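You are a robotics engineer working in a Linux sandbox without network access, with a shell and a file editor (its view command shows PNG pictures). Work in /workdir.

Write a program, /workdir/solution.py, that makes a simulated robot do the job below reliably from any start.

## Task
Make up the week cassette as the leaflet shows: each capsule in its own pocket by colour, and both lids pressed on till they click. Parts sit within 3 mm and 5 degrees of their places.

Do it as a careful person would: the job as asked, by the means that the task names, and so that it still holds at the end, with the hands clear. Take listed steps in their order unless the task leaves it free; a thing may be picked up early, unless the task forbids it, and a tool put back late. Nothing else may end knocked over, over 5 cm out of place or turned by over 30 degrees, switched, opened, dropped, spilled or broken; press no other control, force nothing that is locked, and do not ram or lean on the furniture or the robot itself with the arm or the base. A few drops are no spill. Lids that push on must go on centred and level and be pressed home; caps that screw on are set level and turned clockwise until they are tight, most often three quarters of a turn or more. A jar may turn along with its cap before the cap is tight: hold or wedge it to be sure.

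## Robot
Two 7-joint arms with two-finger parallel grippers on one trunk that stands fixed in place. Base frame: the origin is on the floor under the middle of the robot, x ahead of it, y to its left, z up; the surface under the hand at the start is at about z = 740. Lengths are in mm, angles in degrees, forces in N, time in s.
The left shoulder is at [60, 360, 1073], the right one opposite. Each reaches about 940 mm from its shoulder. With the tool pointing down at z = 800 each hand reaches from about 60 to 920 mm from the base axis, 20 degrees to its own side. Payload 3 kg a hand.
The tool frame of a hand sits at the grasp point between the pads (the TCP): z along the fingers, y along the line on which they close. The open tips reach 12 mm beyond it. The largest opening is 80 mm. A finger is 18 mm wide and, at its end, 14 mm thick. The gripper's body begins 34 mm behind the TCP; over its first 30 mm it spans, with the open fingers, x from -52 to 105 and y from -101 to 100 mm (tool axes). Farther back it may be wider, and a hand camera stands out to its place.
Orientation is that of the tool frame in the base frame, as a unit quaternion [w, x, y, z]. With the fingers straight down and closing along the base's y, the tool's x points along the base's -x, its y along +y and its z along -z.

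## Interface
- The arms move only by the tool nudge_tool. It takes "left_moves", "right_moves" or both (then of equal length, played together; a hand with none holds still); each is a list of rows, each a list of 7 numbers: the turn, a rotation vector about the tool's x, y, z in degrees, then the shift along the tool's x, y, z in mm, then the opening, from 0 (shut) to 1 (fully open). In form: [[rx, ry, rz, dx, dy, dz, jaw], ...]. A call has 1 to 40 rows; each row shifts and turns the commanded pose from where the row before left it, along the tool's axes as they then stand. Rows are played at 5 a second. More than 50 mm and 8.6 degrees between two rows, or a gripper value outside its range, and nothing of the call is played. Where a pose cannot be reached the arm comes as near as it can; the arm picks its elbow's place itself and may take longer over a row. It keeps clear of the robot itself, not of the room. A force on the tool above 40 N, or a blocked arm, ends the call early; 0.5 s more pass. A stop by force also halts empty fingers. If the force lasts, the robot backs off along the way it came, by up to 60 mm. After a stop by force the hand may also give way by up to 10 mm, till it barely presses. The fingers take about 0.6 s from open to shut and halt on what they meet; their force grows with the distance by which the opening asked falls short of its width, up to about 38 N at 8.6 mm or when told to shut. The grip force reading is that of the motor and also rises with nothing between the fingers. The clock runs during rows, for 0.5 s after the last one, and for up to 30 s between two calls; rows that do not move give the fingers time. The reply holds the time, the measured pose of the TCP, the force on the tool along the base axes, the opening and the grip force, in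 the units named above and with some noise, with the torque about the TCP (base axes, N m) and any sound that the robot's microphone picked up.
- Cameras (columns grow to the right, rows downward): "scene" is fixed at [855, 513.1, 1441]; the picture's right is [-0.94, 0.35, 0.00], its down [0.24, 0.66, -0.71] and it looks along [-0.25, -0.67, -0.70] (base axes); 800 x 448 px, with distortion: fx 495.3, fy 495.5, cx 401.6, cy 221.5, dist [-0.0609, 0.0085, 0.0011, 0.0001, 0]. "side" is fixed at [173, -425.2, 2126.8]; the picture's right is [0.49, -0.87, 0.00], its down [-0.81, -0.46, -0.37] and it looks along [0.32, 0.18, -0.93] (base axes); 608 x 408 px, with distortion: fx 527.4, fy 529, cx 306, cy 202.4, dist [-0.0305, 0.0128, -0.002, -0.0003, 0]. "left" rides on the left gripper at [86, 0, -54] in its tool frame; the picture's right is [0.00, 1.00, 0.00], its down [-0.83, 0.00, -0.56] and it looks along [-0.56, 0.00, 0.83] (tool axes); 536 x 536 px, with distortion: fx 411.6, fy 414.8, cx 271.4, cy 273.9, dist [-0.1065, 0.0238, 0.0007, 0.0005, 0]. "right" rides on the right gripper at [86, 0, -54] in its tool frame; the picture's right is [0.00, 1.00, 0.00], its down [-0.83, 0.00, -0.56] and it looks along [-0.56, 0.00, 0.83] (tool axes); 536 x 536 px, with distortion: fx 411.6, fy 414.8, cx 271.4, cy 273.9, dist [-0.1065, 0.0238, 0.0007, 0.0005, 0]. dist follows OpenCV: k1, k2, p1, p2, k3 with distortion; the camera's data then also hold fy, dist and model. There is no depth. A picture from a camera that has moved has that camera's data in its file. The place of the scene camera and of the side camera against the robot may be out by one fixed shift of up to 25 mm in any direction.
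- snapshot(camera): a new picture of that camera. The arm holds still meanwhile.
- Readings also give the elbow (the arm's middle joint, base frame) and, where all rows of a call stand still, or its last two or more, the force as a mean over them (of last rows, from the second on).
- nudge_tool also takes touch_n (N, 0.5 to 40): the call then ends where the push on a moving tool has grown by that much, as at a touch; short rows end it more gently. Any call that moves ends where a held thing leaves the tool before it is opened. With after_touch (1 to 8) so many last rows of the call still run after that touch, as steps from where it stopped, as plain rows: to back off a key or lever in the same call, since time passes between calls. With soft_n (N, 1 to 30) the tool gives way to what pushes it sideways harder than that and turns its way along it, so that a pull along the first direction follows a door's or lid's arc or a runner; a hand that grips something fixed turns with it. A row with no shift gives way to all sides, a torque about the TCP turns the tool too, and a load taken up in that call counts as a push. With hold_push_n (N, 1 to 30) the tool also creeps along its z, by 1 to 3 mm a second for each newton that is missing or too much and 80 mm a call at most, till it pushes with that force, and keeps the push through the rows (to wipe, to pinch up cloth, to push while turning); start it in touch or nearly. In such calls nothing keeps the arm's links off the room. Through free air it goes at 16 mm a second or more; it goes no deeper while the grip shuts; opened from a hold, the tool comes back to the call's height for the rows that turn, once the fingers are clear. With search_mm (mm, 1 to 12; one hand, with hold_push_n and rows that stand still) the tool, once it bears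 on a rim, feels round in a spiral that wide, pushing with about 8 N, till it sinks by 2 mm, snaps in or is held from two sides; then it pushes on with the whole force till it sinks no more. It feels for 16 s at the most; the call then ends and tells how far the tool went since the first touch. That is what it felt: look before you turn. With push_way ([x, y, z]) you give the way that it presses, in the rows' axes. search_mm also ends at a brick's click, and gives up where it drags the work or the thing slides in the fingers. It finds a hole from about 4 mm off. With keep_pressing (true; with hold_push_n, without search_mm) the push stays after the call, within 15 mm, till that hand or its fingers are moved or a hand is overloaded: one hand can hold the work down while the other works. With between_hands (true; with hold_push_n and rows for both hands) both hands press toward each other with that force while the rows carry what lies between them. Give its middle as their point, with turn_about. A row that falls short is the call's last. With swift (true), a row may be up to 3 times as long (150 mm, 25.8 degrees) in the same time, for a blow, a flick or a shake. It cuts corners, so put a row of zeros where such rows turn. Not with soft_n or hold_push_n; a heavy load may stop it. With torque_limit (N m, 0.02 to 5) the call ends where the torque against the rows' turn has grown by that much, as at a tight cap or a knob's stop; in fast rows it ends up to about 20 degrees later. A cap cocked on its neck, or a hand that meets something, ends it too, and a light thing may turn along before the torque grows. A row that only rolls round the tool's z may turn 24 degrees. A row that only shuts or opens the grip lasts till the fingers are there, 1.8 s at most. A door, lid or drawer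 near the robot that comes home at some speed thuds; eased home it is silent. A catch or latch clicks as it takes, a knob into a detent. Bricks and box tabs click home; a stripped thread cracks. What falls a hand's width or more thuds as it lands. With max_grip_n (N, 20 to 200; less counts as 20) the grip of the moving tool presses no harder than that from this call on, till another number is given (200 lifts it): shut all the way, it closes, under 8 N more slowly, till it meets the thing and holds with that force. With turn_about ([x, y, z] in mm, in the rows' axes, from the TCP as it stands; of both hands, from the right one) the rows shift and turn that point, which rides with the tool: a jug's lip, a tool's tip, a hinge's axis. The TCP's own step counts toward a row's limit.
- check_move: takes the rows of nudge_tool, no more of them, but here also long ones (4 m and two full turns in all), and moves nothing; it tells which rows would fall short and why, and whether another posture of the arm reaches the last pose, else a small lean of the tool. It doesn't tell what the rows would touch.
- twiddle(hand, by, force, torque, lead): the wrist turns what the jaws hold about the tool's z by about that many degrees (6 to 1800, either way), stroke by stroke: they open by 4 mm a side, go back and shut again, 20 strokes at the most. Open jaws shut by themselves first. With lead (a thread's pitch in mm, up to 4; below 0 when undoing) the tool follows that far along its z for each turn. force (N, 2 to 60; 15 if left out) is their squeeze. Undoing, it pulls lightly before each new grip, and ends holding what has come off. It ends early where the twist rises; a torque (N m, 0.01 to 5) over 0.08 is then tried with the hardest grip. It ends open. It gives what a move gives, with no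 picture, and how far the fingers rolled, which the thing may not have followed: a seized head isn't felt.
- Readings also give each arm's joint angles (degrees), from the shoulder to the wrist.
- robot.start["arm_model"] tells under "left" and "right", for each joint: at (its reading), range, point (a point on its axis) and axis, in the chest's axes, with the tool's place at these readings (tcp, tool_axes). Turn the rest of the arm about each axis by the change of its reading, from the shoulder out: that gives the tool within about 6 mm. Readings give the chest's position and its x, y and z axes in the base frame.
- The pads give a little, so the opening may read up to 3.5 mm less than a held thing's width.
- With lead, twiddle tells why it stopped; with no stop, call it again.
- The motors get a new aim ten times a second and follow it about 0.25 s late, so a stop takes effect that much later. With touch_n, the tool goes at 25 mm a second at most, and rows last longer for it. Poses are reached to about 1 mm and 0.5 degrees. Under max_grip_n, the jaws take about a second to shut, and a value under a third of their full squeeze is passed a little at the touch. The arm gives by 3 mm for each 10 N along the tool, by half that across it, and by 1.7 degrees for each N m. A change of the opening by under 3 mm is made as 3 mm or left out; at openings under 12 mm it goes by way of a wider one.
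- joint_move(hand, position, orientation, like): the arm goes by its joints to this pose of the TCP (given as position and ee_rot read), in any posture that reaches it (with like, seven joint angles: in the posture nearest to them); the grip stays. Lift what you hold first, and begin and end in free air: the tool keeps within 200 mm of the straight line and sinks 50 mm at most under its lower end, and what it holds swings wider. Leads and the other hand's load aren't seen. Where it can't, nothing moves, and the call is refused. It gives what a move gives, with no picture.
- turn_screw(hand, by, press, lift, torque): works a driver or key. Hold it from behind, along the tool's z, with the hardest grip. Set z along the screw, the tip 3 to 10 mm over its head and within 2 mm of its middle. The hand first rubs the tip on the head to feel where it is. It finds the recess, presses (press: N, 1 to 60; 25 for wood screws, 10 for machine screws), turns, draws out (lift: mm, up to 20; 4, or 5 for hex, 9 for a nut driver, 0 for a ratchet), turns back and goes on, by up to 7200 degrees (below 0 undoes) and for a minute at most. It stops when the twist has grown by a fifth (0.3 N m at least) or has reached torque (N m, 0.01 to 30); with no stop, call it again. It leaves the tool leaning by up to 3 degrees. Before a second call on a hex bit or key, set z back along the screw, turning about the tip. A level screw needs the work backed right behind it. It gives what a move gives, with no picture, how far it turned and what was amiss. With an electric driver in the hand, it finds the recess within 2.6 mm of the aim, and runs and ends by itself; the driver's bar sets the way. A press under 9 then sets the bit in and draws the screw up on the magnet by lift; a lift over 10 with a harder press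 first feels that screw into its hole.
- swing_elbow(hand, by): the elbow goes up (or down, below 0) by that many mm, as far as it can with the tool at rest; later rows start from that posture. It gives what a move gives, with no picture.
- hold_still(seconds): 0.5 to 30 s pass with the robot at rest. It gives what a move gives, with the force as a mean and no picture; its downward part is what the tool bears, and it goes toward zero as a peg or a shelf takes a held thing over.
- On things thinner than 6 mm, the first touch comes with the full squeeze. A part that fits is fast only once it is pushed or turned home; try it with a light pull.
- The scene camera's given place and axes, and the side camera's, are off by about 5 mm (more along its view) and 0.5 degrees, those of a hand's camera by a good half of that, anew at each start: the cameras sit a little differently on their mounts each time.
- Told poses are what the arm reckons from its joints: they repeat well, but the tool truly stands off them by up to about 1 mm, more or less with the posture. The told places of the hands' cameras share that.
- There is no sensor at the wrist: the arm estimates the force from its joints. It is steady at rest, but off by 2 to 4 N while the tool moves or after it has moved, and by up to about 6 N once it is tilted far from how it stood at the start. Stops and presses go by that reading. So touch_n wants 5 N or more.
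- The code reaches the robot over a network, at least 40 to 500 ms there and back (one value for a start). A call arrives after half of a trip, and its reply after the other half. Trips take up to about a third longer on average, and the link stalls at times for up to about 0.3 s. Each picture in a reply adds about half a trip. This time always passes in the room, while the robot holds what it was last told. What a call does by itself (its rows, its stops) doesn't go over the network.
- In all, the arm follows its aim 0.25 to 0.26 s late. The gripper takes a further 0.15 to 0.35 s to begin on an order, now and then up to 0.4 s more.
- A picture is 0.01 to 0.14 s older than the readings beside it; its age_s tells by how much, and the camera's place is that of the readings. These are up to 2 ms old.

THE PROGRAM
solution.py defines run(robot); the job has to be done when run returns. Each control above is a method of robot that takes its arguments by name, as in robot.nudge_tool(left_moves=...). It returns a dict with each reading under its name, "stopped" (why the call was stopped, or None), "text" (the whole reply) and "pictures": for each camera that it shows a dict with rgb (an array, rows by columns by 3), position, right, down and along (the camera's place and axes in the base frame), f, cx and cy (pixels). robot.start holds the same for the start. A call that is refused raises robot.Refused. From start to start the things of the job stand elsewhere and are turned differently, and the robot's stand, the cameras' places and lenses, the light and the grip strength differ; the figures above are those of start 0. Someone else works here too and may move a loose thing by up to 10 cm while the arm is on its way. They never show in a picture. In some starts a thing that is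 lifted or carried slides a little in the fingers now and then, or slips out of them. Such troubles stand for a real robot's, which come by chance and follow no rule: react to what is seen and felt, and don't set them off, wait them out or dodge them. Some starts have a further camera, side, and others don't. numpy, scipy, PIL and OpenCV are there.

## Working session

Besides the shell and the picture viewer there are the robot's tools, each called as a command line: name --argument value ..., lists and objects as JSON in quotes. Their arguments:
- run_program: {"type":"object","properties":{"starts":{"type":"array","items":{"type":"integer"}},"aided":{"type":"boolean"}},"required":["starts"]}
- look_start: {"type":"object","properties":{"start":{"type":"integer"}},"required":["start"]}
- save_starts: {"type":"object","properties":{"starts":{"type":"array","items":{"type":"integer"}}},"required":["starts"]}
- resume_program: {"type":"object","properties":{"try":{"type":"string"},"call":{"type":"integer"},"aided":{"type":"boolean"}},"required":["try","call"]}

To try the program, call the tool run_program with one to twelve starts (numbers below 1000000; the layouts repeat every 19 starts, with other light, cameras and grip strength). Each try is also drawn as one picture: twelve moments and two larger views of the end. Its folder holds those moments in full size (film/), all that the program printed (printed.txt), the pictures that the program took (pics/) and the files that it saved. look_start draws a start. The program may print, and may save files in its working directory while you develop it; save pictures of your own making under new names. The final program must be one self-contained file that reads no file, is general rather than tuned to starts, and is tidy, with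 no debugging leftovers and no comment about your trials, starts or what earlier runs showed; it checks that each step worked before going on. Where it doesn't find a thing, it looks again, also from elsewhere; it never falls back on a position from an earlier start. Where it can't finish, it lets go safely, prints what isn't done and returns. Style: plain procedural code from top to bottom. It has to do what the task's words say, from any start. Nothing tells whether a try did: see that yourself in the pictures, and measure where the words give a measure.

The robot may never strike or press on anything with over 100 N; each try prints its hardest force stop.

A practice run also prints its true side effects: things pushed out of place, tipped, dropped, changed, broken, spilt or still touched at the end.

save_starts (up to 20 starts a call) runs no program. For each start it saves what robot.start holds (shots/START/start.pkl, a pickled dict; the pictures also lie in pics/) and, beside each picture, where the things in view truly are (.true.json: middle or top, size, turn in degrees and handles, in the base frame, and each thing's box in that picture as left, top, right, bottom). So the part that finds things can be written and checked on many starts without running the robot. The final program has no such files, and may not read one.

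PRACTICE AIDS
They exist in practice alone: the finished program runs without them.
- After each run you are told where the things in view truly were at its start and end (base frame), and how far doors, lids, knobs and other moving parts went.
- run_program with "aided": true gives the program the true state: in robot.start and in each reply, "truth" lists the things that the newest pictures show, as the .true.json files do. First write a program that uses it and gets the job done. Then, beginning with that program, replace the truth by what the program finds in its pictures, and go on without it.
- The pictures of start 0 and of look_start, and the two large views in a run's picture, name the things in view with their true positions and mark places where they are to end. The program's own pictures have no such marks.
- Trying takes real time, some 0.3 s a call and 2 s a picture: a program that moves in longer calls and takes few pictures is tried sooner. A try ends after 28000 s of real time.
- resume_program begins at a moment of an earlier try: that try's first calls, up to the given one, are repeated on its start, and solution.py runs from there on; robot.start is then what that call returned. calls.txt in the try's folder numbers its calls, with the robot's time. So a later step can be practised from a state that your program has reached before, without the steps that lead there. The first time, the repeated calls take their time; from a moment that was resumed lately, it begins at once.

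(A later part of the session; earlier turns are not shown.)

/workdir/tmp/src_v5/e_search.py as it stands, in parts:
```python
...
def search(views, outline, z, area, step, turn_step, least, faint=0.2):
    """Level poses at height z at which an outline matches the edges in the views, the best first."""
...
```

run_program --starts '[10,15,17,0]' --aided true

```text
start 10: the program ran to its end; ended at 856 s after 544 calls; force stops 0; side effects: none; picture: runs/018_start10/film.png
truly, at the start (base frame, mm): week cassette middle [608.0, -145.0, 747.0], turned 179.0 degrees; morning strip middle [574.0, -487.0, 753.0], turned -84.0 degrees; moringa capsule middle [582.0, 179.0, 749.0], turned -1.0 degrees; beetroot capsule middle [702.0, 177.0, 749.0], turned 6.0 degrees; moringa capsule middle [563.0, 146.0, 749.0], turned 148.0 degrees; beetroot capsule middle [699.0, 117.0, 749.0], turned -119.0 degrees; moringa capsule middle [580.0, 35.0, 750.0], turned 111.0 degrees; calcium capsule middle [745.0, 182.0, 749.0], turned -138.0 degrees; calcium capsule middle [771.0, 115.0, 749.0], turned 95.0 degrees; evening strip middle [639.0, -455.0, 753.0], turned -86.0 degrees; black seed capsule middle [661.0, 244.0, 749.0], turned -34.0 degrees; calcium capsule middle [738.0, 270.0, 749.0], turned -67.0 degrees; black seed capsule middle [642.0, 178.0, 749.0], turned -8.0 degrees; beetroot capsule middle [703.0, 227.0, 749.0], turned -8.0 degrees; black seed capsule middle [633.0, 143.0, 749.0], turned 33.0 degrees; moringa capsule middle [460.0, 216.0, 745.0], turned 173.0 degrees
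truly, at the end (base frame, mm): week cassette middle [607.0, -145.0, 747.0], turned 179.0 degrees; morning strip middle [611.0, -175.0, 755.0], turned 179.0 degrees; moringa capsule middle [585.0, -175.0, 758.0], turned -91.0 degrees; beetroot capsule middle [608.0, -115.0, 758.0], turned -91.0 degrees; moringa capsule middle [673.0, -175.0, 758.0], turned 89.0 degrees; beetroot capsule middle [607.0, -174.0, 758.0], turned -91.0 degrees; moringa capsule middle [562.0, -114.0, 758.0], turned 89.0 degrees; calcium capsule middle [563.0, -173.0, 758.0], turned -90.0 degrees; calcium capsule middle [542.0, -176.0, 758.0], turned 87.0 degrees; evening strip middle [611.0, -115.0, 755.0], turned 179.0 degrees; black seed capsule middle [629.0, -115.0, 758.0], turned -91.0 degrees; calcium capsule middle [651.0, -117.0, 758.0], turned -91.0 degrees; black seed capsule middle [586.0, -114.0, 758.0], turned -91.0 degrees; beetroot capsule middle [650.0, -175.0, 758.0], turned -91.0 degrees; black seed capsule middle [542.0, -115.0, 758.0], turned 90.0 degrees; moringa capsule middle [629.0, -177.0, 758.0], turned 85.0 degrees
The cassette is made up and both lids have clicked.

start 15: the program ran to its end; ended at 757 s after 505 calls; force stops 0; side effects: none; picture: runs/018_start15/film.png
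truly, at the start (base frame, mm): week cassette middle [695.0, -74.0, 747.0], turned -34.0 degrees; morning strip middle [598.0, -330.0, 753.0], turned -97.0 degrees; moringa capsule middle [607.0, 222.0, 749.0], turned -126.0 degrees; beetroot capsule middle [760.0, 219.0, 749.0], turned 6.0 degrees; moringa capsule middle [604.0, 137.0, 749.0], turned -30.0 degrees; beetroot capsule middle [759.0, 169.0, 749.0], turned 6.0 degrees; moringa capsule middle [551.0, 101.0, 745.0], turned 127.0 degrees; calcium capsule middle [820.0, 218.0, 749.0], turned -8.0 degrees; calcium capsule middle [811.0, 141.0, 749.0], turned -100.0 degrees; evening strip middle [666.0, -339.0, 753.0], turned -97.0 degrees; black seed capsule middle [701.0, 270.0, 749.0], turned -8.0 degrees; calcium capsule middle [831.0, 257.0, 749.0], turned 36.0 degrees; black seed capsule middle [700.0, 220.0, 749.0], turned -8.0 degrees; beetroot capsule middle [754.0, 246.0, 749.0], turned -168.0 degrees; black seed capsule middle [699.0, 170.0, 749.0], turned -8.0 degrees; moringa capsule middle [553.0, 235.0, 745.0], turned -63.0 degrees
truly, at the end (base frame, mm): week cassette middle [694.0, -76.0, 747.0], turned -33.0 degrees; morning strip middle [706.0, -49.0, 755.0], turned -33.0 degrees; moringa capsule middle [713.0, -126.0, 758.0], turned -121.0 degrees; beetroot capsule middle [711.0, -51.0, 758.0], turned -124.0 degrees; moringa capsule middle [729.0, -63.0, 758.0], turned -127.0 degrees; beetroot capsule middle [671.0, -28.0, 758.0], turned -123.0 degrees; moringa capsule middle [653.0, -16.0, 758.0], turned 57.0 degrees; calcium capsule middle [748.0, -75.0, 758.0], turned -126.0 degrees; calcium capsule middle [641.0, -77.0, 758.0], turned -124.0 degrees; evening strip middle [673.0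, -99.0, 755.0], turned -33.0 degrees; black seed capsule middle [622.0, -65.0, 758.0], turned -127.0 degrees; calcium capsule middle [764.0, -89.0, 758.0], turned -123.0 degrees; black seed capsule middle [658.0, -91.0, 758.0], turned -120.0 degrees; beetroot capsule middle [677.0, -103.0, 758.0], turned 57.0 degrees; black seed capsule middle [695.0, -112.0, 758.0], turned -123.0 degrees; moringa capsule middle [693.0, -39.0, 758.0], turned -123.0 degrees
The cassette is made up and both lids have clicked.

start 17: the program ran to its end; ended at 1123 s after 643 calls; force stops 0; side effects: none; picture: runs/018_start17/film.png
truly, at the start (base frame, mm): week cassette middle [708.0, -140.0, 747.0], turned -179.0 degrees; morning strip middle [510.0, -499.0, 749.0], turned 101.0 degrees; moringa capsule middle [603.0, 177.0, 749.0], turned 97.0 degrees; beetroot capsule middle [742.0, 165.0, 749.0], turned 4.0 degrees; moringa capsule middle [476.0, 78.0, 745.0], turned -145.0 degrees; beetroot capsule middle [739.0, 134.0, 749.0], turned 9.0 degrees; moringa capsule middle [595.0, 48.0, 749.0], turned -55.0 degrees; calcium capsule middle [802.0, 162.0, 749.0], turned -10.0 degrees; calcium capsule middle [799.0, 112.0, 749.0], turned 4.0 degrees; evening strip middle [692.0, -415.0, 753.0], turned -93.0 degrees; black seed capsule middle [665.0, 260.0, 749.0], turned 18.0 degrees; calcium capsule middle [804.0, 212.0, 749.0], turned -3.0 degrees; black seed capsule middle [682.0, 167.0, 749.0], turned -10.0 degrees; beetroot capsule middle [722.0, 235.0, 749.0], turned -58.0 degrees; black seed capsule middle [679.0, 117.0, 749.0], turned -10.0 degrees; moringa capsule middle [565.0, 268.0, 746.0], turned -145.0 degrees
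truly, at the end (base frame, mm): week cassette middle [709.0, -141.0, 747.0], turned -178.0 degrees; morning strip middle [714.0, -171.0, 755.0], turned -178.0 degrees; moringa capsule middle [775.0, -171.0, 758.0], turned 91.0 degrees; beetroot capsule middle [710.0, -171.0, 758.0], turned -88.0 degrees; moringa capsule middle [732.0, -169.0, 758.0], turned -88.0 degrees; beetroot capsule middle [710.0, -110.0, 758.0], turned -88.0 degrees; moringa capsule middle [688.0, -173.0, 758.0], turned -89.0 degrees; calcium capsule middle [643.0, -174.0, 758.0], turned -89.0 degrees; calcium capsule middle [753.0, -109.0, 758.0], turned -88.0 degrees; evening strip middle [713.0, -111.0, 755.0], turned -178.0 degrees; black seed capsule middle [642.0, -114.0, 758.0], turned -89.0 degrees; calcium capsule middle [667.0, -171.0, 758.0], turned -88.0 degrees; black seed capsule middle [731.0, -111.0, 758.0], turned -83.0 degrees; beetroot capsule middle [755.0, -171.0, 758.0], turned -88.0 degrees; black seed capsule middle [775.0, -108.0, 758.0], turned -89.0 degrees; moringa capsule middle [665.0, -113.0, 758.0], turned 92.0 degrees
The cassette is made up and both lids have clicked.

start 0: the program ran to its end; ended at 1255 s after 599 calls; force stops 0; side effects: none; picture: runs/018_start0/film.png
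truly, at the start (base frame, mm): week cassette middle [663.0, -188.0, 747.0], turned -128.0 degrees; morning strip middle [565.0, -492.0, 753.0], turned -83.0 degrees; moringa capsule middle [553.0, 101.0, 749.0], turned 134.0 degrees; beetroot capsule middle [709.0, 102.0, 749.0], turned 7.0 degrees; moringa capsule middle [426.0, -62.0, 745.0], turned 52.0 degrees; beetroot capsule middle [709.0, 36.0, 749.0], turned 118.0 degrees; moringa capsule middle [516.0, -32.0, 745.0], turned -88.0 degrees; calcium capsule middle [769.0, 102.0, 749.0], turned -7.0 degrees; calcium capsule middle [762.0, 9.0, 749.0], turned 123.0 degrees; evening strip middle [633.0, -484.0, 753.0], turned -83.0 degrees; black seed capsule middle [628.0, 186.0, 749.0], turned 77.0 degrees; calcium capsule middle [746.0, 199.0, 749.0], turned 0.0 degrees; black seed capsule middle [649.0, 103.0, 749.0], turned -7.0 degrees; beetroot capsule middle [710.0, 152.0, 749.0], turned -7.0 degrees; black seed capsule middle [652.0, 35.0, 749.0], turned 5.0 degrees; moringa capsule middle [584.0, 172.0, 749.0], turned 109.0 degrees
truly, at the end (base frame, mm): week cassette middle [664.0, -188.0, 747.0], turned -128.0 degrees; morning strip middle [690.0, -203.0, 755.0], turned -128.0 degrees; moringa capsule middle [676.0, -225.0, 758.0], turned 141.0 degrees; beetroot capsule middle [688.0, -207.0, 758.0], turned 141.0 degrees; moringa capsule middle [702.0, -189.0, 758.0], turned 142.0 degrees; beetroot capsule middle [715.0, -171.0, 758.0], turned 142.0 degrees; moringa capsule middle [613.0, -204.0, 758.0], turned -38.0 degrees; calcium capsule middle [647.0, -258.0, 758.0], turned -39.0 degrees; calcium capsule middle [661.0, -241.0, 758.0], turned 142.0 degrees; evening strip middle [642.0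, -166.0, 755.0], turned -127.0 degrees; black seed capsule middle [653.0, -152.0, 758.0], turned 143.0 degrees; calcium capsule middle [667.0, -135.0, 758.0], turned -37.0 degrees; black seed capsule middle [625.0, -187.0, 758.0], turned -37.0 degrees; beetroot capsule middle [640.0, -171.0, 758.0], turned -38.0 degrees; black seed capsule middle [601.0, -222.0, 758.0], turned 143.0 degrees; moringa capsule middle [728.0, -156.0, 758.0], turned 142.0 degrees
The cassette is made up and both lids have clicked.
```

```bash
cd /workdir; ls runs/018_start10; for s in 10 15 17 0; do echo "== $s"; grep -E "MISHAP|left the tool|not there|STOPPED|off goal|CONTORTED|FAKE SLIP|sits|40 N|final lid|lowered|pressed|grasp \(.*\)$|part \(" runs/018_start$s/log.txt | cut -c1-170; done
```

```text
calls.txt
film
film.png
log.txt
pics
printed.txt
solution.py
views.pkl
== 10
   #12 part (573.1 -488.6 759.5 y95.2 l1.2,-0.3) 0.85 T[574 -487 753 y-84 t0]
   #13 part (574.3 -490.7 762.7 y95.7 l-0.0,-1.8) 0.9 T[574 -487 753 y-84 t0]
grasp (-0.7 -0.1 0.4 y-0.1 l0.1,0.1)
lowered (0.8 -0.1 1.2 y-0.2 l0.1,0.2) [1.1, 0.9, 0.2] None
sits (-0.0 -1.3 0.5 y-0.1 l0.0,-0.0) 0.76
   #17 part (638.4 -460.8 764.4 y93.9 l-0.9,-0.1) 0.93 T[639 -455 753 y-86 t0]
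   #18 part (639.3 -459.1 762.6 y94.1 l-0.2,1.1) 0.92 T[639 -455 753 y-86 t0]
grasp (-0.2 0.0 0.0 y0.0 l0.0,-0.0)
stopped right in row 7 (right hand): the held thing left the tool; the commanded pose is now the measured one (585.5 -384.1 793.0 y61.6 l0.2,-0.3)
off goal right (553.6 -114.8 792.0 y-0.8 l-0.0,-0.0) (585.5 -384.1 793.0 y61.6 l0.2,-0.3) [2.0, 25.9, -4.1, 131.3, 5.2, 22.6, -68.0]
MISHAP
   #28 part (593.0 -422.9 764.2 y68.7 l-1.0,0.1) 0.92 T[596 -418 753 y-111 t0]
   #29 part (594.8 -421.7 762.2 y69.0 l0.5,1.6) 0.89 T[596 -418 753 y-111 t0]
grasp (0.2 -0.1 0.2 y0.1 l-0.1,0.3)
lowered (0.6 -0.2 0.4 y0.1 l-0.0,0.1) [0.4, -0.9, 4.7] None
sits (0.1 0.5 -0.0 y-0.1 l0.0,0.1) 0.97
   #103 part (709.8 -450.2 749.6 y95.0 l2.1,0.1) 1.05 T[611 -175 755 y179 t0]
   #104 part (709.2 -453.8 751.9 y94.1 l-0.1,0.8) 1.01 T[611 -175 755 y179 t0]
grasp (0.5 -0.4 0.8 y0.0 l0.0,0.1)
lowered (0.1 -0.4 0.9 y-0.2 l-0.1,-0.1) [0.8, -1.5, 0.7] None
pressed 18 (0.2 -0.0 -0.3 y-0.2 l-0.1,-0.2) [0.4, -0.7, 0.6]
   #108 part (780.2 -444.7 747.9 y94.6 l0.8,-1.0) 1.11 T[611 -175 755 y179 t0]
   #109 part (778.9 -448.7 752.2 y94.1 l-0.1,0.0) 1.0 T[611 -175 755 y179 t0]
grasp (1.1 0.2 0.1 y-0.2 l-0.0,0.1)
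lowered (0.4 0.2 1.1 y0.0 l0.2,0.1) [0.9, -1.7, 0.8] None
pressed 18 (1.0 0.2 0.8 y0.0 l0.2,-0.1) [0.2, -1.7, 2.1]
pressed 28 (0.8 0.0 -0.4 y0.0 l0.2,-0.1) [0.2, -2.3, 3.4]
   #113 final lid morning (-0.9 -0.4 1.9 y-0.4 l-0.1,0.1) 0.77
   #114 final lid evening (-0.4 -0.7 1.7 y-0.2 l-0.4,-0.1) 0.81
== 15
   #12 part (596.5 -332.5 759.4 y82.1 l0.5,0.0) 0.92 T[598 -330 753 y-97 t0]
   #13 part (597.3 -334.6 762.3 y82.6 l-0.6,-0.1) 0.89 T[598 -330 753 y-97 t0]
grasp (-0.1 -0.4 0.3 y-0.1 l0.0,0.0)
lowered (-0.4 -0.3 0.6 y0.2 l-0.3,0.1) [1.0, 0.9, 4.9] None
sits (-0.0 -0.3 0.4 y0.0 l-0.0,-0.1) 0.92
   #17 part (664.0 -341.8 759.8 y82.2 l0.3,-0.5) 0.86 T[666 -339 753 y-97 t0]
   #18 part (664.5 -343.5 762.4 y82.6 l-0.9,-2.8) 0.82 T[666 -339 753 y-97 t0]
grasp (0.3 0.4 -0.0 y-0.1 l0.0,-0.1)
lowered (-0.8 -1.1 1.1 y-0.0 l0.0,0.0) [1.1, -0.3, 0.0] None
sits (-0.2 -0.5 0.6 y0.3 l-0.0,-0.1) 0.95
off goal left (767.6 -46.5 805.1 y56.1 l0.0,0.0) (762.2 -50.0 810.9 y26.1 l-1.3,-1.8) [29.3, 80.6, 3.7, 25.9, -3.6, 71.4, 57.0]
   #93 part (736.4 -349.0 747.3 y83.0 l0.3,-1.3) 1.13 T[675 -99 755 y-33 t0]
   #94 part (734.3 -351.9 751.8 y82.5 l-0.4,0.4) 0.97 T[675 -99 755 y-33 t0]
grasp (0.0 0.3 0.1 y0.1 l0.1,0.2)
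lowered (0.1 -1.1 1.4 y-0.2 l-0.2,0.1) [-0.3, -0.3, 1.0] None
pressed 18 (-0.2 -1.1 0.1 y-0.2 l0.0,-0.1) [1.6, 0.1, 1.6]
   #98 part (804.8 -360.1 748.2 y83.2 l0.9,-1.1) 1.04 T[675 -99 755 y-33 t0]
   #99 part (804.5 -358.5 749.0 y83.1 l0.7,-1.8) 1.0 T[675 -99 755 y-33 t0]
grasp (0.8 0.1 0.9 y-0.2 l0.2,-0.2)
lowered (-1.2 -0.7 4.8 y-0.2 l0.1,-0.1) [0.3, -1.3, -0.7] None
lowered (-2.9 -1.0 4.8 y-0.2 l0.1,-0.1) [0.4, -0.7, 0.4] None
lowered (0.7 -0.7 4.8 y-0.2 l0.2,-0.1) [1.3, -0.1, 1.8] None
lowered (-1.1 0.8 4.8 y-0.0 l0.1,-0.2) [1.5, 1.9, 0.1] None
lowered (-0.3 -1.2 4.6 y-0.2 l0.1,-0.2) [1.8, -1.3, 0.5] None
lowered (-0.4 -0.3 1.8 y-0.0 l-0.2,0.3) [1.0, 0.4, 0.9] None
pressed 18 (-0.6 -0.7 0.7 y-0.0 l-0.5,0.1) [1.4, -1.3, 0.2]
   #105 final lid morning (0.1 0.2 2.1 y-0.2 l1.1,-0.1) 0.92
   #106 final lid evening (0.1 0.5 1.6 y-0.3 l0.2,-0.4) 0.88
== 17
   #21 part (509.0 -496.4 760.5 y100.5 l-0.6,-0.6) 0.89 T[510 -499 749 y101 t0]
   #22 part (509.6 -494.8 758.5 y100.6 l0.1,0.1) 0.97 T[510 -499 749 y101 t0]
   #23 part (507.6 -494.5 759.8 y100.8 l0.7,0.2) 0.92 T[510 -499 749 y101 t0]
CONTORTED [49.7, 7.3, -68.2, 134.6, 10.0, 43.0, -25.8]
   #24 part (509.0 -495.8 758.1 y100.6 l-0.3,1.4) 0.87 T[510 -499 749 y101 t0]
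grasp (0.3 -0.2 0.7 y-0.3 l0.1,0.1)
lowered (0.5 0.1 0.3 y0.0 l0.1,0.1) [-0.2, 0.8, -0.2] None
sits (-0.1 -0.4 0.6 y-0.8 l-0.0,0.1) 0.89
   #28 part (693.3 -426.3 764.7 y87.1 l-0.8,-0.3) 0.85 T[692 -415 753 y-93 t0]
   #29 part (692.0 -424.0 761.9 y86.9 l0.0,-1.5) 0.78 T[692 -415 753 y-93 t0]
grasp (-0.8 -0.0 0.4 y-0.2 l0.0,-0.1)
lowered (0.6 -0.2 3.7 y-0.0 l-0.2,-0.6) [1.6, 1.4, 1.5] None
lowered (-1.1 -0.1 3.5 y-0.0 l-0.4,-0.4) [0.6, 0.2, 0.5] None
lowered (2.4 0.1 3.8 y-0.0 l-0.4,-0.4) [-0.8, 0.3, 0.4] None
lowered (0.5 1.0 3.6 y0.3 l-0.3,-0.4) [-0.2, 0.4, -0.2] None
lowered (0.6 -0.7 3.8 y0.3 l-0.2,-0.4) [-0.2, 1.7, -0.2] None
lowered (0.1 -0.1 0.3 y0.1 l0.0,-0.2) [-1.3, -2.3, 2.9] None
sits (0.0 -0.1 -0.1 y0.1 l0.0,0.2) 0.98
   #59 capsule not there (693.8 80.3 748.7 y48.9 l-0.0,0.0)
MISHAP
   #126 part (764.1 -419.4 748.0 y87.3 l0.8,-0.7) 1.13 T[715 -171 755 y-178 t0]
   #127 part (762.1 -422.9 752.2 y86.8 l-0.1,-0.5) 0.98 T[715 -171 755 y-178 t0]
grasp (-0.3 0.3 -0.1 y0.1 l0.1,-0.0)
lowered (1.1 0.5 1.3 y-0.4 l0.2,-0.2) [0.2, -0.2, 1.7] None
pressed 18 (1.2 0.4 1.1 y-0.4 l0.2,-0.2) [-0.2, -0.6, 2.1]
pressed 28 (0.7 -0.3 -2.3 y-0.2 l0.3,-0.6) [-0.5, 0.3, 1.9]
   #131 part (833.9 -423.0 748.3 y87.2 l0.6,-0.8) 1.13 T[714 -171 755 y-178 t0]
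   #132 part (832.4 -426.4 751.9 y86.8 l0.1,-0.1) 1.02 T[714 -171 755 y-178 t0]
grasp (-0.2 0.2 0.7 y0.2 l-0.1,0.1)
lowered (0.5 -0.2 -0.5 y0.1 l-0.1,-0.3) [1.0, -0.1, 4.9] None
pressed 18 (0.8 0.2 -0.5 y0.1 l-0.1,-0.2) [1.6, -0.8, 2.5]
pressed 28 (1.6 0.4 -3.9 y0.1 l0.1,-0.2) [0.4, -1.1, 3.6]
   #136 final lid morning (-0.1 -0.9 0.9 y0.0 l-0.6,0.1) 0.85
   #137 final lid evening (-1.5 -0.4 1.6 y0.1 l-1.2,0.2) 0.87
== 0
   #12 part (564.3 -492.3 759.2 y96.0 l1.6,0.1) 0.87 T[565 -492 753 y-83 t0]
   #13 part (565.7 -494.5 762.0 y96.6 l0.4,-0.5) 0.91 T[565 -492 753 y-83 t0]
grasp (0.1 0.1 0.1 y0.0 l-0.0,0.0)
lowered (0.5 -0.1 -0.5 y-0.1 l-0.2,-0.2) [-1.0, 1.2, 4.3] None
sits (-0.0 0.4 0.3 y-0.4 l-0.0,-0.2) 0.87
   #17 part (635.0 -488.0 764.5 y96.9 l-0.6,0.1) 0.91 T[633 -484 753 y-83 t0]
   #18 part (633.2 -486.0 761.6 y96.7 l0.4,-0.4) 0.89 T[633 -484 753 y-83 t0]
grasp (0.6 0.4 0.5 y0.1 l-0.2,-0.0)
MISHAP
   #28 part (576.6 -485.1 759.5 y89.2 l1.5,-0.0) 0.89 T[575 -484 753 y-91 t0]
   #29 part (575.4 -487.3 762.2 y88.6 l0.4,0.2) 0.98 T[575 -484 753 y-91 t0]
grasp (-0.1 0.1 0.2 y0.2 l-0.1,-0.2)
lowered (1.1 0.2 2.6 y0.3 l0.1,-0.2) [0.6, 1.1, 1.1] None
lowered (-1.0 -0.5 3.0 y0.3 l-0.2,-0.2) [1.0, 1.9, -0.1] None
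lowered (1.4 -0.1 -0.7 y0.3 l0.1,-0.3) [-2.4, -1.5, 4.3] None
sits (-0.8 -0.0 0.1 y0.3 l0.0,-0.0) 0.99
   #110 part (703.9 -474.3 747.7 y97.1 l1.3,-0.4) 1.1 T[690 -203 755 y-128 t0]
   #111 part (702.7 -478.4 751.9 y96.6 l0.2,0.0) 1.01 T[690 -203 755 y-128 t0]
grasp (-0.7 0.1 0.1 y-0.1 l0.1,0.1)
lowered (0.3 0.4 0.4 y0.1 l0.0,-0.1) [0.5, -0.4, -0.7] None
pressed 18 (0.8 0.2 -0.8 y0.1 l-0.1,-0.0) [0.7, -1.3, -1.7]
   #115 part (778.0 -456.7 747.8 y98.7 l1.2,-1.0) 1.07 T[690 -203 755 y-128 t0]
   #116 part (777.1 -459.5 751.6 y98.3 l-0.0,0.3) 1.02 T[690 -203 755 y-128 t0]
grasp (0.4 -0.0 -0.2 y-0.4 l-0.2,0.0)
lowered (0.0 -0.2 0.4 y0.1 l0.2,0.1) [-0.1, -0.4, -1.0] None
pressed 18 (0.7 -0.3 0.3 y-0.0 l-0.1,-0.1) [0.2, 0.1, -0.6]
pressed 28 (0.7 -0.0 -3.1 y-0.0 l0.0,-0.0) [0.6, 0.2, -0.3]
   #120 final lid morning (0.6 -1.5 1.1 y0.3 l-0.6,-0.1) 0.9
   #121 final lid evening (1.0 -2.3 0.9 y0.2 l0.3,-0.0) 0.88
```

View /workdir/runs/018_start10/film.png

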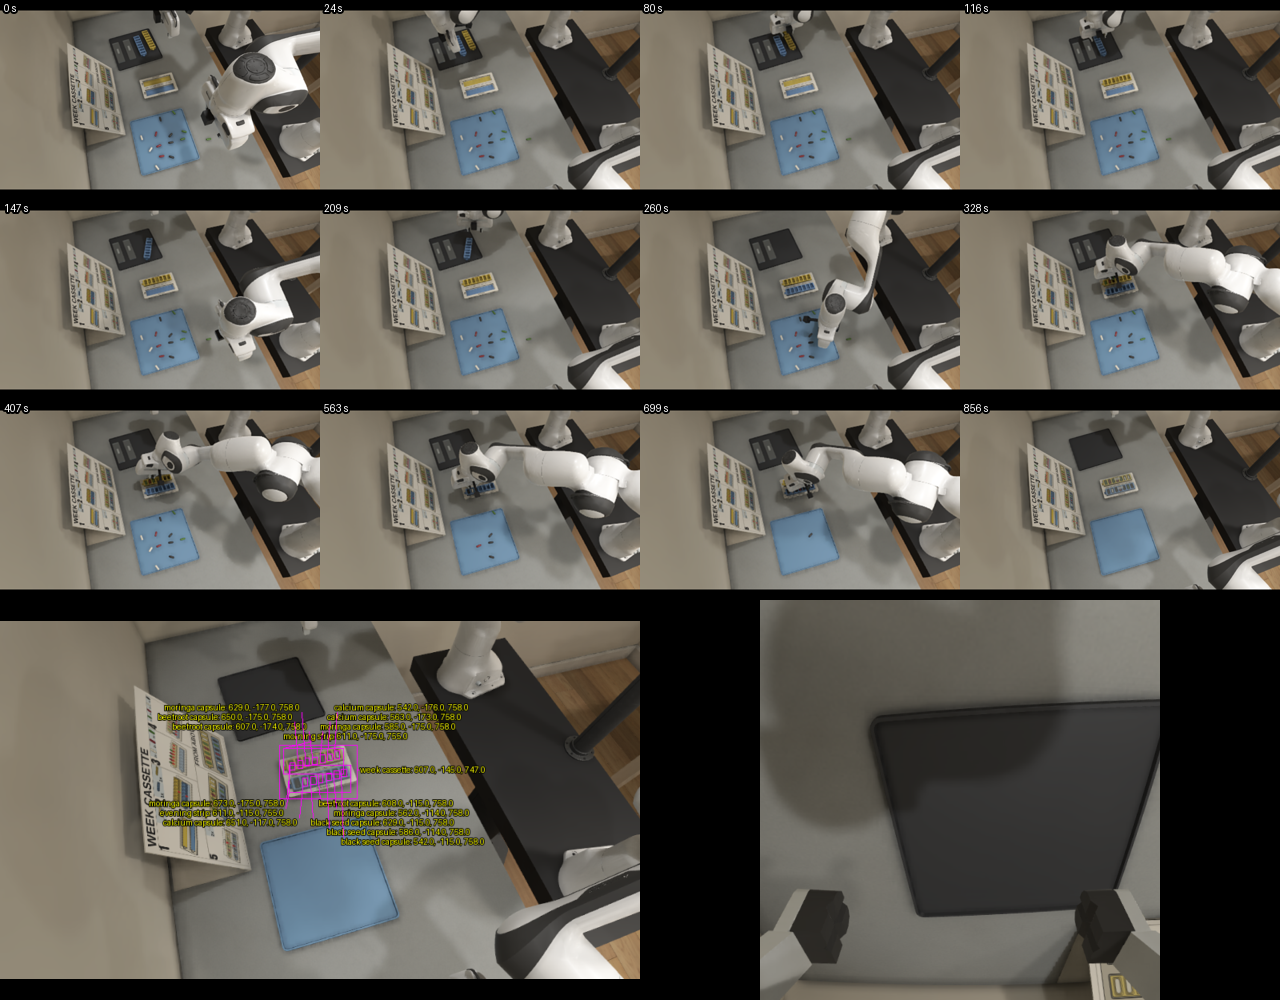

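```bash
cd /workdir; sed -n '/#98 part/,/final lid/p' runs/018_start15/log.txt | cut -c1-200 | grep -v "^stopped"; echo; sed -n '/#28 part/,/=== pocket/p' runs/018_start17/log.txt | cut -c1-200| grep -v "^stopped"; echo; sed -n '/#17 part/,/=== pocket/p' runs/018_start0/log.txt | cut -c1-200| grep -v "^stopped"
```

```text
   #98 part (804.8 -360.1 748.2 y83.2 l0.9,-1.1) 1.04 T[675 -99 755 y-33 t0]
   #99 part (804.5 -358.5 749.0 y83.1 l0.7,-1.8) 1.0 T[675 -99 755 y-33 t0]
settle 0.77 0.31
grasp (0.8 0.1 0.9 y-0.2 l0.2,-0.2)
   #100 held (2.4 0.0 -15.8 y0.0 l0.0,0.2) 0.61 (3.7 0.3 -14.0 y-0.1 l0.0,2.1) 0.97
   #101 held (3.7 0.3 -14.0 y-0.1 l0.0,2.1) 0.93 (3.7 -0.2 -14.2 y0.1 l-0.1,0.9) 0.93
   #102 held (3.7 0.3 -14.0 y-0.1 l0.0,2.1) 0.6 (3.6 0.1 -17.0 y-0.2 l-0.2,3.2) 0.94
cassette (693.7 -76.3 753.8 y-33.4 l0.3,-0.6) 0.9 0.57 T[695 -75 747 y-33 t0]
strip under lid (0.5 -0.1 0.2 y-0.1 l-0.0,-0.0) 0.76
settle 0.48 0.47
lowered (-1.2 -0.7 4.8 y-0.2 l0.1,-0.1) [0.3, -1.3, -0.7] None
lowered (-2.9 -1.0 4.8 y-0.2 l0.1,-0.1) [0.4, -0.7, 0.4] None
lowered (0.7 -0.7 4.8 y-0.2 l0.2,-0.1) [1.3, -0.1, 1.8] None
lowered (-1.1 0.8 4.8 y-0.0 l0.1,-0.2) [1.5, 1.9, 0.1] None
lowered (-0.3 -1.2 4.6 y-0.2 l0.1,-0.2) [1.8, -1.3, 0.5] None
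   #103 held (3.6 0.1 -17.0 y-0.2 l-0.2,3.2) 0.91 (1.9 0.3 -17.3 y-0.5 l-0.2,2.9) 0.94
   #104 held (3.6 0.1 -17.0 y-0.2 l-0.2,3.2) 0.7 (1.3 -0.1 -18.3 y-0.4 l-0.5,2.0) 0.98
cassette (692.8 -76.6 753.8 y-33.4 l0.2,-0.3) 0.86 0.58 T[694 -76 747 y-33 t0]
strip under lid (0.2 0.1 0.0 y-0.2 l-0.0,-0.0) 0.73
settle 0.41 0.35
lowered (-0.4 -0.3 1.8 y-0.0 l-0.2,0.3) [1.0, 0.4, 0.9] None
heard snap
pressed 18 (-0.6 -0.7 0.7 y-0.0 l-0.5,0.1) [1.4, -1.3, 0.2]
   #105 final lid morning (0.1 0.2 2.1 y-0.2 l1.1,-0.1) 0.92

   #28 part (693.3 -426.3 764.7 y87.1 l-0.8,-0.3) 0.85 T[692 -415 753 y-93 t0]
   #29 part (692.0 -424.0 761.9 y86.9 l0.0,-1.5) 0.78 T[692 -415 753 y-93 t0]
tab [-0.48 -0.01 -0.07]
grasp (-0.8 -0.0 0.4 y-0.2 l0.0,-0.1)
   #30 held (0.8 -0.0 -4.9 y-180.0 l0.0,0.1) 0.85 (0.3 -0.1 -4.8 y-179.9 l0.5,-0.4) 0.89
   #31 held (0.8 -0.0 -4.9 y-180.0 l0.0,0.1) 0.83 (-0.4 0.3 -4.0 y179.7 l0.4,1.2) 0.87
cassette (708.5 -140.7 754.5 y-178.4 l-0.1,-0.0) 0.98 0.29 T[708 -140 747 y-179 t0]
settle 0.77 0.28
lowered (0.6 -0.2 3.7 y-0.0 l-0.2,-0.6) [1.6, 1.4, 1.5] None
lowered (-1.1 -0.1 3.5 y-0.0 l-0.4,-0.4) [0.6, 0.2, 0.5] None
lowered (2.4 0.1 3.8 y-0.0 l-0.4,-0.4) [-0.8, 0.3, 0.4] None
lowered (0.5 1.0 3.6 y0.3 l-0.3,-0.4) [-0.2, 0.4, -0.2] None
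lowered (0.6 -0.7 3.8 y0.3 l-0.2,-0.4) [-0.2, 1.7, -0.2] None
   #32 held (0.8 -0.0 -4.9 y-180.0 l0.0,0.1) 0.66 (4.8 -0.1 -4.4 y-179.9 l0.4,-2.8) 0.99
   #33 held (4.8 -0.1 -4.4 y-179.9 l0.4,-2.8) 0.94 (5.0 -0.1 -4.5 y-179.8 l0.7,-2.9) 0.94
cassette (708.5 -140.9 754.4 y-177.8 l-0.0,-0.1) 0.94 0.31 T[708 -140 747 y-178 t0]
settle 0.1 0.09
lowered (0.1 -0.1 0.3 y0.1 l0.0,-0.2) [-1.3, -2.3, 2.9] None
   #34 cassette (708.6 -140.9 754.6 y-177.9 l-0.1,-0.1) 0.94 0.87 T[708 -140 747 y-178 t0]
sits (0.0 -0.1 -0.1 y0.1 l0.0,0.2) 0.98
=== pocket morning 0 267.4

   #17 part (635.0 -488.0 764.5 y96.9 l-0.6,0.1) 0.91 T[633 -484 753 y-83 t0]
   #18 part (633.2 -486.0 761.6 y96.7 l0.4,-0.4) 0.89 T[633 -484 753 y-83 t0]
tab [-0.48  0.03 -0.01]
settle 0.55 0.24
grasp (0.6 0.4 0.5 y0.1 l-0.2,-0.0)
width 0.0
MISHAP
   #19    #20    #21    #22    #23    #24    #25    #26    #27 strip evening 0.88 lids 0.91(778.7 -462.4 753.6 y97.5 l-2.0,4.0) 0.88(703.1 -480.2 754.3 y96.8 l-0.1,1.0)
parts (664.8 -188.8 755.2 y-127.8 l-0.2,-0.2) mat (680.7 76.3 748.3 y-0.6 l-0.0,0.0) e(576.4 -489.2 762.1 y88.8 l0.1,-0.4) (778.7 -462.4 753.6 y97.5 l-2.0,4.0) (703.1 -480.2 754.3 y96.8 l-0.1,1.0)
capsules gre[554 101] bla[645 -25] gre[585 172] bla[653  34] gre[428 -62] bla[650 102] bla[629 185] red[710  36] red[711 101] red[711 152] gre[518 -33] whi[764   8] whi[748 198] whi[771 101]
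   #28 part (576.6 -485.1 759.5 y89.2 l1.5,-0.0) 0.89 T[575 -484 753 y-91 t0]
   #29 part (575.4 -487.3 762.2 y88.6 l0.4,0.2) 0.98 T[575 -484 753 y-91 t0]
tab [-0.48 -0.01  0.02]
grasp (-0.1 0.1 0.2 y0.2 l-0.1,-0.2)
   #30 held (0.1 -0.0 -4.7 y-180.0 l0.0,0.2) 0.9 (-1.1 -0.1 -4.3 y-179.8 l-0.2,0.0) 1.0
   #31 held (0.1 -0.0 -4.7 y-180.0 l0.0,0.2) 0.89 (-0.9 0.0 -4.5 y-179.7 l-0.1,-0.1) 0.99
cassette (663.9 -187.9 755.0 y-127.8 l-0.1,-0.1) 0.9 0.3 T[663 -188 747 y-128 t0]
settle 0.85 0.33
lowered (1.1 0.2 2.6 y0.3 l0.1,-0.2) [0.6, 1.1, 1.1] None
lowered (-1.0 -0.5 3.0 y0.3 l-0.2,-0.2) [1.0, 1.9, -0.1] None
lowered (1.4 -0.1 -0.7 y0.3 l0.1,-0.3) [-2.4, -1.5, 4.3] None
   #32 cassette (663.7 -188.0 754.6 y-127.8 l0.3,0.0) 0.84 0.87 T[664 -188 747 y-128 t0]
sits (-0.8 -0.0 0.1 y0.3 l0.0,-0.0) 0.99
=== pocket morning 0 284.0
```

```bash
cd /workdir; cat > tmp/skews.py <<'EOF'
import re,sys,numpy as np,glob
P=[]
for f in sys.argv[1:]:
    t=open(f+'/log.txt').read()
    secs=t.split('=== pocket')[1:]
    out=[]
    for s in secs:
        r=re.search(r'R\[(\S+) (\S+) z(\d+) yaw (\S+)\]',s); sk=re.findall(r'skew (\S+)',s)
        if r and sk: out.append('%s/%s'%(r[4],','.join(sk))); P.append((float(r[4]),float(sk[0])))
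    print(f,*out)
    last=re.findall(r'pocket (\w)\w+ (\d) .*?R\[(.*?)\]',t)[-14:]
    print('    end',*['%s%s:%s'%(a,b,' '.join(np.array(c.split())[[0,1,4]]) if c else '-')+';' for a,b,c in last])
P=np.array(P); d=P[:,0]-P[:,1]; print(len(d),d.mean(),d.std(),np.abs(d).max())
EOF
python3 tmp/skews.py runs/018_start* runs/016_start*
```

```text
runs/018_start0 -2/-2.0 0/1.0 0/0.0 -1/-1.0 -1/-0.5 0/-1.0 -1/0.0 1/1.5 1/1.0 -1/-1.0 4/3.5,3.5,3.0,3.0,3.0,3.0 5/5.0,5.0,5.5,5.0,0.0 1/0.0
    end m0:1.6 -1.5 -1; m1:0.0 0.0 0; m2:1.1 -0.2 0; m3:0.6 -1.0 -1; m4:2.5 -0.6 -1; m5:0.7 -0.4 0; m6:1.2 0.2 -1; e0:-; e1:0.3 -0.1 1; e2:-0.4 -0.1 1; e3:1.0 0.0 -1; e4:-1.1 0.2 3; e5:0.4 0.6 1; e6:1.0 0.4 1;
runs/018_start10 0/-0.5 0/-0.5 -3/-3.5,-3.0,-3.0,-3.5,-4.0,-3.5 1/0.5 0/0.0 1/1.5 -1/-1.5 -1/-1.5 0/0.0 -4/-4.5,-4.5,-0.5 0/-0.5 5/4.0,4.0,3.0,-1.5 1/1.0
    end m0:-0.7 0.6 0; m1:-1.5 0.6 0; m2:1.7 1.6 -3; m3:-0.8 0.6 0; m4:0.6 1.6 0; m5:-1.0 1.6 1; m6:2.3 1.6 -1; e0:-; e1:1.6 1.4 0; e2:-0.3 0.3 0; e3:-0.0 2.3 0; e4:-0.9 2.3 0; e5:-0.7 0.3 0; e6:0.4 1.3 1;
runs/018_start15 0/-0.5 0/0.0 1/0.5 0/-0.5 -3/-2.5 -3/-2.5 0/0.5 -3/-3.0 -1/-0.5 4/3.5,3.5,3.5,3.0,3.0,2.5 3/3.5,3.5,0.5 0/-0.5 1/2.5 0/0.0
    end m0:-0.9 0.2 0; m1:-0.9 0.6 0; m2:3.0 -1.3 0; m3:1.9 -1.8 -1; m4:1.8 -1.4 -4; m5:1.8 -1.0 -4; m6:-1.1 -0.1 0; e0:1.2 -1.2 -4; e1:2.5 -1.1 -2; e2:-0.7 -1.6 3; e3:-0.7 -2.0 0; e4:1.7 -0.0 0; e5:-0.7 0.1 1; e6:-;
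runs/018_start17 0/-1.0 1/0.0 0/-0.5 0/0.5 -1/-1.5 0/-0.5 0/0.0 0/-1.0 0/1.0 23/4.0,10.0,10.0,7.5,5.5,5.5 -4/-4.5,-4.5,-5.0,-4.5,0.5 1/0.0 0/0.0
    end m0:1.9 -0.4 0; m1:2.2 0.6 1; m2:-0.6 0.7 0; m3:-0.4 -1.5 0; m4:0.9 -0.5 -1; m5:-1.8 0.6 0; m6:1.3 -1.6 0; e0:-1.2 -0.2 0; e1:-1.0 0.8 0; e2:0.1 -0.2 5; e3:-1.9 0.8 0; e4:-; e5:0.5 -0.3 1; e6:0.7 -0.4 0;
runs/016_start10 -1/-0.5 -2/-0.5 2/2.0 0/0.5 0/-1.0 -1/0.0 1/0.5 -1/-1.0 0/1.0 -1/-0.5 -1/0.0 -3/-2.5 -2/-2.5
    end m0:1.0 1.0 -1; m1:2.2 2.0 -2; m2:1.5 2.0 2; m3:-0.8 0.8 0; m4:0.4 0.8 0; m5:0.6 0.8 -1; m6:-1.3 0.8 1; e0:-; e1:0.6 0.5 -1; e2:-1.2 1.5 0; e3:1.2 1.4 -1; e4:0.4 1.4 -1; e5:0.6 1.4 -3; e6:-1.2 0.4 -2;
runs/016_start11 -7/-7.0,-7.0,0.5 -1/0.0 0/0.5 0/0.0 3/3.5,3.5,2.0 -2/-1.0 -2/-0.5 1/0.5 4/4.0,4.5,0.5 1/0.5 1/0.5 0/0.5 -2/-2.0
    end m0:0.2 0.6 0; m1:-1.0 -0.2 -1; m2:-1.3 -0.7 0; m3:-1.0 0.5 0; m4:0.6 0.4 2; m5:1.2 0.0 -2; m6:0.9 -0.5 -2; e0:-; e1:0.2 -1.6 0; e2:1.5 0.2 0; e3:1.1 -1.7 1; e4:0.3 -0.3 1; e5:-1.2 -0.0 0; e6:-1.6 -0.6 -2;
runs/016_start12 -6/-6.0,-6.0,-5.0,-6.0,-7.0,-6.5 -1/0.0 0/0.5 1/1.0 0/-0.5 0/0.5 0/0.0 0/0.5 -1/-1.0 0/-0.5 3/3.0 0/1.0 0/0.0
    end m0:-0.4 0.1 -6; m1:-1.7 -0.3 -1; m2:1.4 0.4 0; m3:-0.6 0.3 1; m4:0.3 0.4 0; m5:-0.8 1.1 0; m6:0.8 0.1 0; e0:-; e1:0.7 -0.3 0; e2:-2.7 -0.2 -1; e3:-0.2 -0.2 0; e4:-0.7 -0.8 3; e5:-0.7 0.6 0; e6:-0.1 -0.2 0;
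runs/016_start13 0/0.5 1/0.5 0/-1.0 0/0.0 1/0.0 2/3.5,2.0 7/2.5 0/0.0 3/0.5 0/0.5 0/-1.0 0/0.0 0/0.5 0/0.0
    end m0:1.3 1.9 0; m1:-0.5 -0.5 1; m2:-0.2 -0.4 0; m3:-2.2 -0.9 0; m4:-0.2 0.2 1; m5:0.9 0.7 2; m6:0.3 0.3 7; e0:-1.2 0.2 0; e1:1.4 0.4 3; e2:0.9 -0.1 0; e3:0.1 -0.8 0; e4:0.8 0.6 0; e5:-0.7 -0.4 0; e6:-;
106 0.2169811320754717 2.0012011345129896 19.0
```

```bash
cd /workdir; sed -n '/=== pocket morning 0/,/=== pocket morning 1/p' runs/016_start12/log.txt | cut -c1-160
```

```text
=== pocket morning 0 167.0
   #26    #27 capsule right green (481.8 -75.2 745.0 y46.8 l0.9,-0.9) 0.95 T[481 -76 745 y-134 t0]
  grasp (0.0 -0.0 8.6 y0.0 l0.0,0.0) open 18.4 depth 3.8
  held (0.4 -0.1 -8.3 y0.1 l0.3,0.0) 8.8
   #28 cassette (620.5 -257.3 755.1 y13.9 l-0.1,-0.1) 0.99 0.47 T[621 -258 747 y14 t0]
  in hand (-0.4 -0.1 -8.1 y0.2 l0.3,-1.8) 1.0
   #29 cassette (620.1 -256.9 754.9 y13.8 l0.1,-0.1) 0.99 0.34 T[621 -258 747 y14 t0]
  pocket morning 0 [-0.36  0.   -0.72] green R[-0.5 -0.0 z758 yaw -6]
  skew -6.0 (-0.1 0.4 0.0 y-0.0 l0.0,-0.0) 0.98
   #30 cassette (620.2 -256.8 754.9 y13.8 l0.1,-0.1) 1.0 0.34 T[621 -258 747 y14 t0]
  skew -6.0 (0.0 0.4 0.0 y-0.0 l0.0,-0.0) 0.98
settle 0.66 0.25
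   #31 cassette (620.4 -256.9 754.8 y13.8 l0.1,-0.1) 1.0 0.34 T[621 -258 747 y14 t0]
  skew -5.0 (-0.1 0.5 0.0 y-0.0 l0.0,-0.0) 1.0
settle 0.45 0.35
   #32 cassette (620.3 -256.9 754.7 y13.8 l0.1,-0.0) 1.0 0.34 T[621 -258 747 y14 t0]
  skew -6.0 (0.3 0.2 0.0 y-0.0 l0.0,-0.0) 0.98
settle 0.65 0.17
   #33 cassette (620.3 -257.0 754.9 y13.8 l0.1,-0.0) 1.0 0.34 T[621 -258 747 y14 t0]
  skew -7.0 (-0.3 0.3 0.0 y-0.0 l0.0,-0.0) 0.92
   #34 cassette (620.3 -256.9 754.9 y13.8 l0.1,-0.0) 1.0 0.34 T[621 -258 747 y14 t0]
  skew -6.5 (0.1 0.2 0.0 y-0.0 l0.0,-0.0) 0.98
settle 0.45 0.39
=== pocket morning 1 286.8
```

```bash
cd /workdir; cat > tmp/sk2.py <<'EOF'
import re,sys
for f in sys.argv[1:]:
    t=open(f+'/log.txt').read()
    for s in t.split('=== pocket')[1:]:
        if len(re.findall(r'skew',s))<2: continue
        s=s[s.index('skew'):].split('===')[0]
        out=[]
        for l in s.splitlines():
            if 'skew' in l: out.append(l.split()[1]+'['+l.split()[3]+']')
            if l.startswith('stopped'): out.append('T%s,z%s'%(re.search(r'row (\d+)',l)[1],re.search(r'\(\S+ \S+ (\S+) y',l)[1]))
        print(f[5:],re.findall(r'#(\d+)',s)[0],*out)
EOF
python3 tmp/sk2.py runs/018_start* runs/016_start* runs/015_start*
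```

```text
018_start0 89 3.5[0.7] 3.5[0.7] 3.0[0.7] 3.0[0.6] 3.0[0.7] 3.0[0.5]
018_start0 98 5.0[0.4] 5.0[0.4] 5.5[0.4] 5.0[0.4] T10,z777.4 0.0[0.9]
018_start10 45 -3.5[0.2] -3.0[0.1] -3.0[0.0] -3.5[-0.0] T10,z780.4 -4.0[0.2] T10,z780.6 -3.5[0.4] T9,z780.3
018_start10 82 -4.5[0.3] -4.5[0.3] T10,z777.0 -0.5[0.7]
018_start10 92 4.0[-0.1] 4.0[-0.1] 3.0[-0.1] T10,z777.6 -1.5[0.6]
018_start15 64 3.5[-0.1] 3.5[-0.2] 3.5[-0.1] 3.0[-0.2] 3.0[-0.2] 2.5[-0.2]
018_start15 73 3.5[-0.2] 3.5[-0.3] T10,z777.4 0.5[-0.7]
018_start17 95 4.0[-0.6] 10.0[0.1] T8,z780.8 10.0[-0.1] T10,z779.6 7.5[0.2] 5.5[-0.1] 5.5[0.1]
018_start17 104 -4.5[-0.5] -4.5[-0.6] -5.0[-0.5] -4.5[-0.7] T10,z776.3 0.5[1.0]
016_start11 26 -7.0[-0.3] -7.0[-0.3] T10,z777.7 0.5[0.6]
016_start11 46 3.5[0.1] 3.5[0.0] 2.0[0.4]
016_start11 74 4.0[0.3] 4.5[0.2] T10,z777.6 0.5[-0.0]
016_start12 30 -6.0[0.4] -6.0[0.4] -5.0[0.5] -6.0[0.2] -7.0[0.3] -6.5[0.2]
016_start13 57 3.5[0.0] 2.0[-0.0]
015_start22 45 3.5[0.1] 3.5[0.0] 3.0[-0.2] 3.0[-0.3] 3.5[-0.3] 3.0[-0.3]
015_start23 30 7.0[0.1] 7.5[0.1] 6.0[-0.1] 6.0[-0.2] 0.5[0.6]
```

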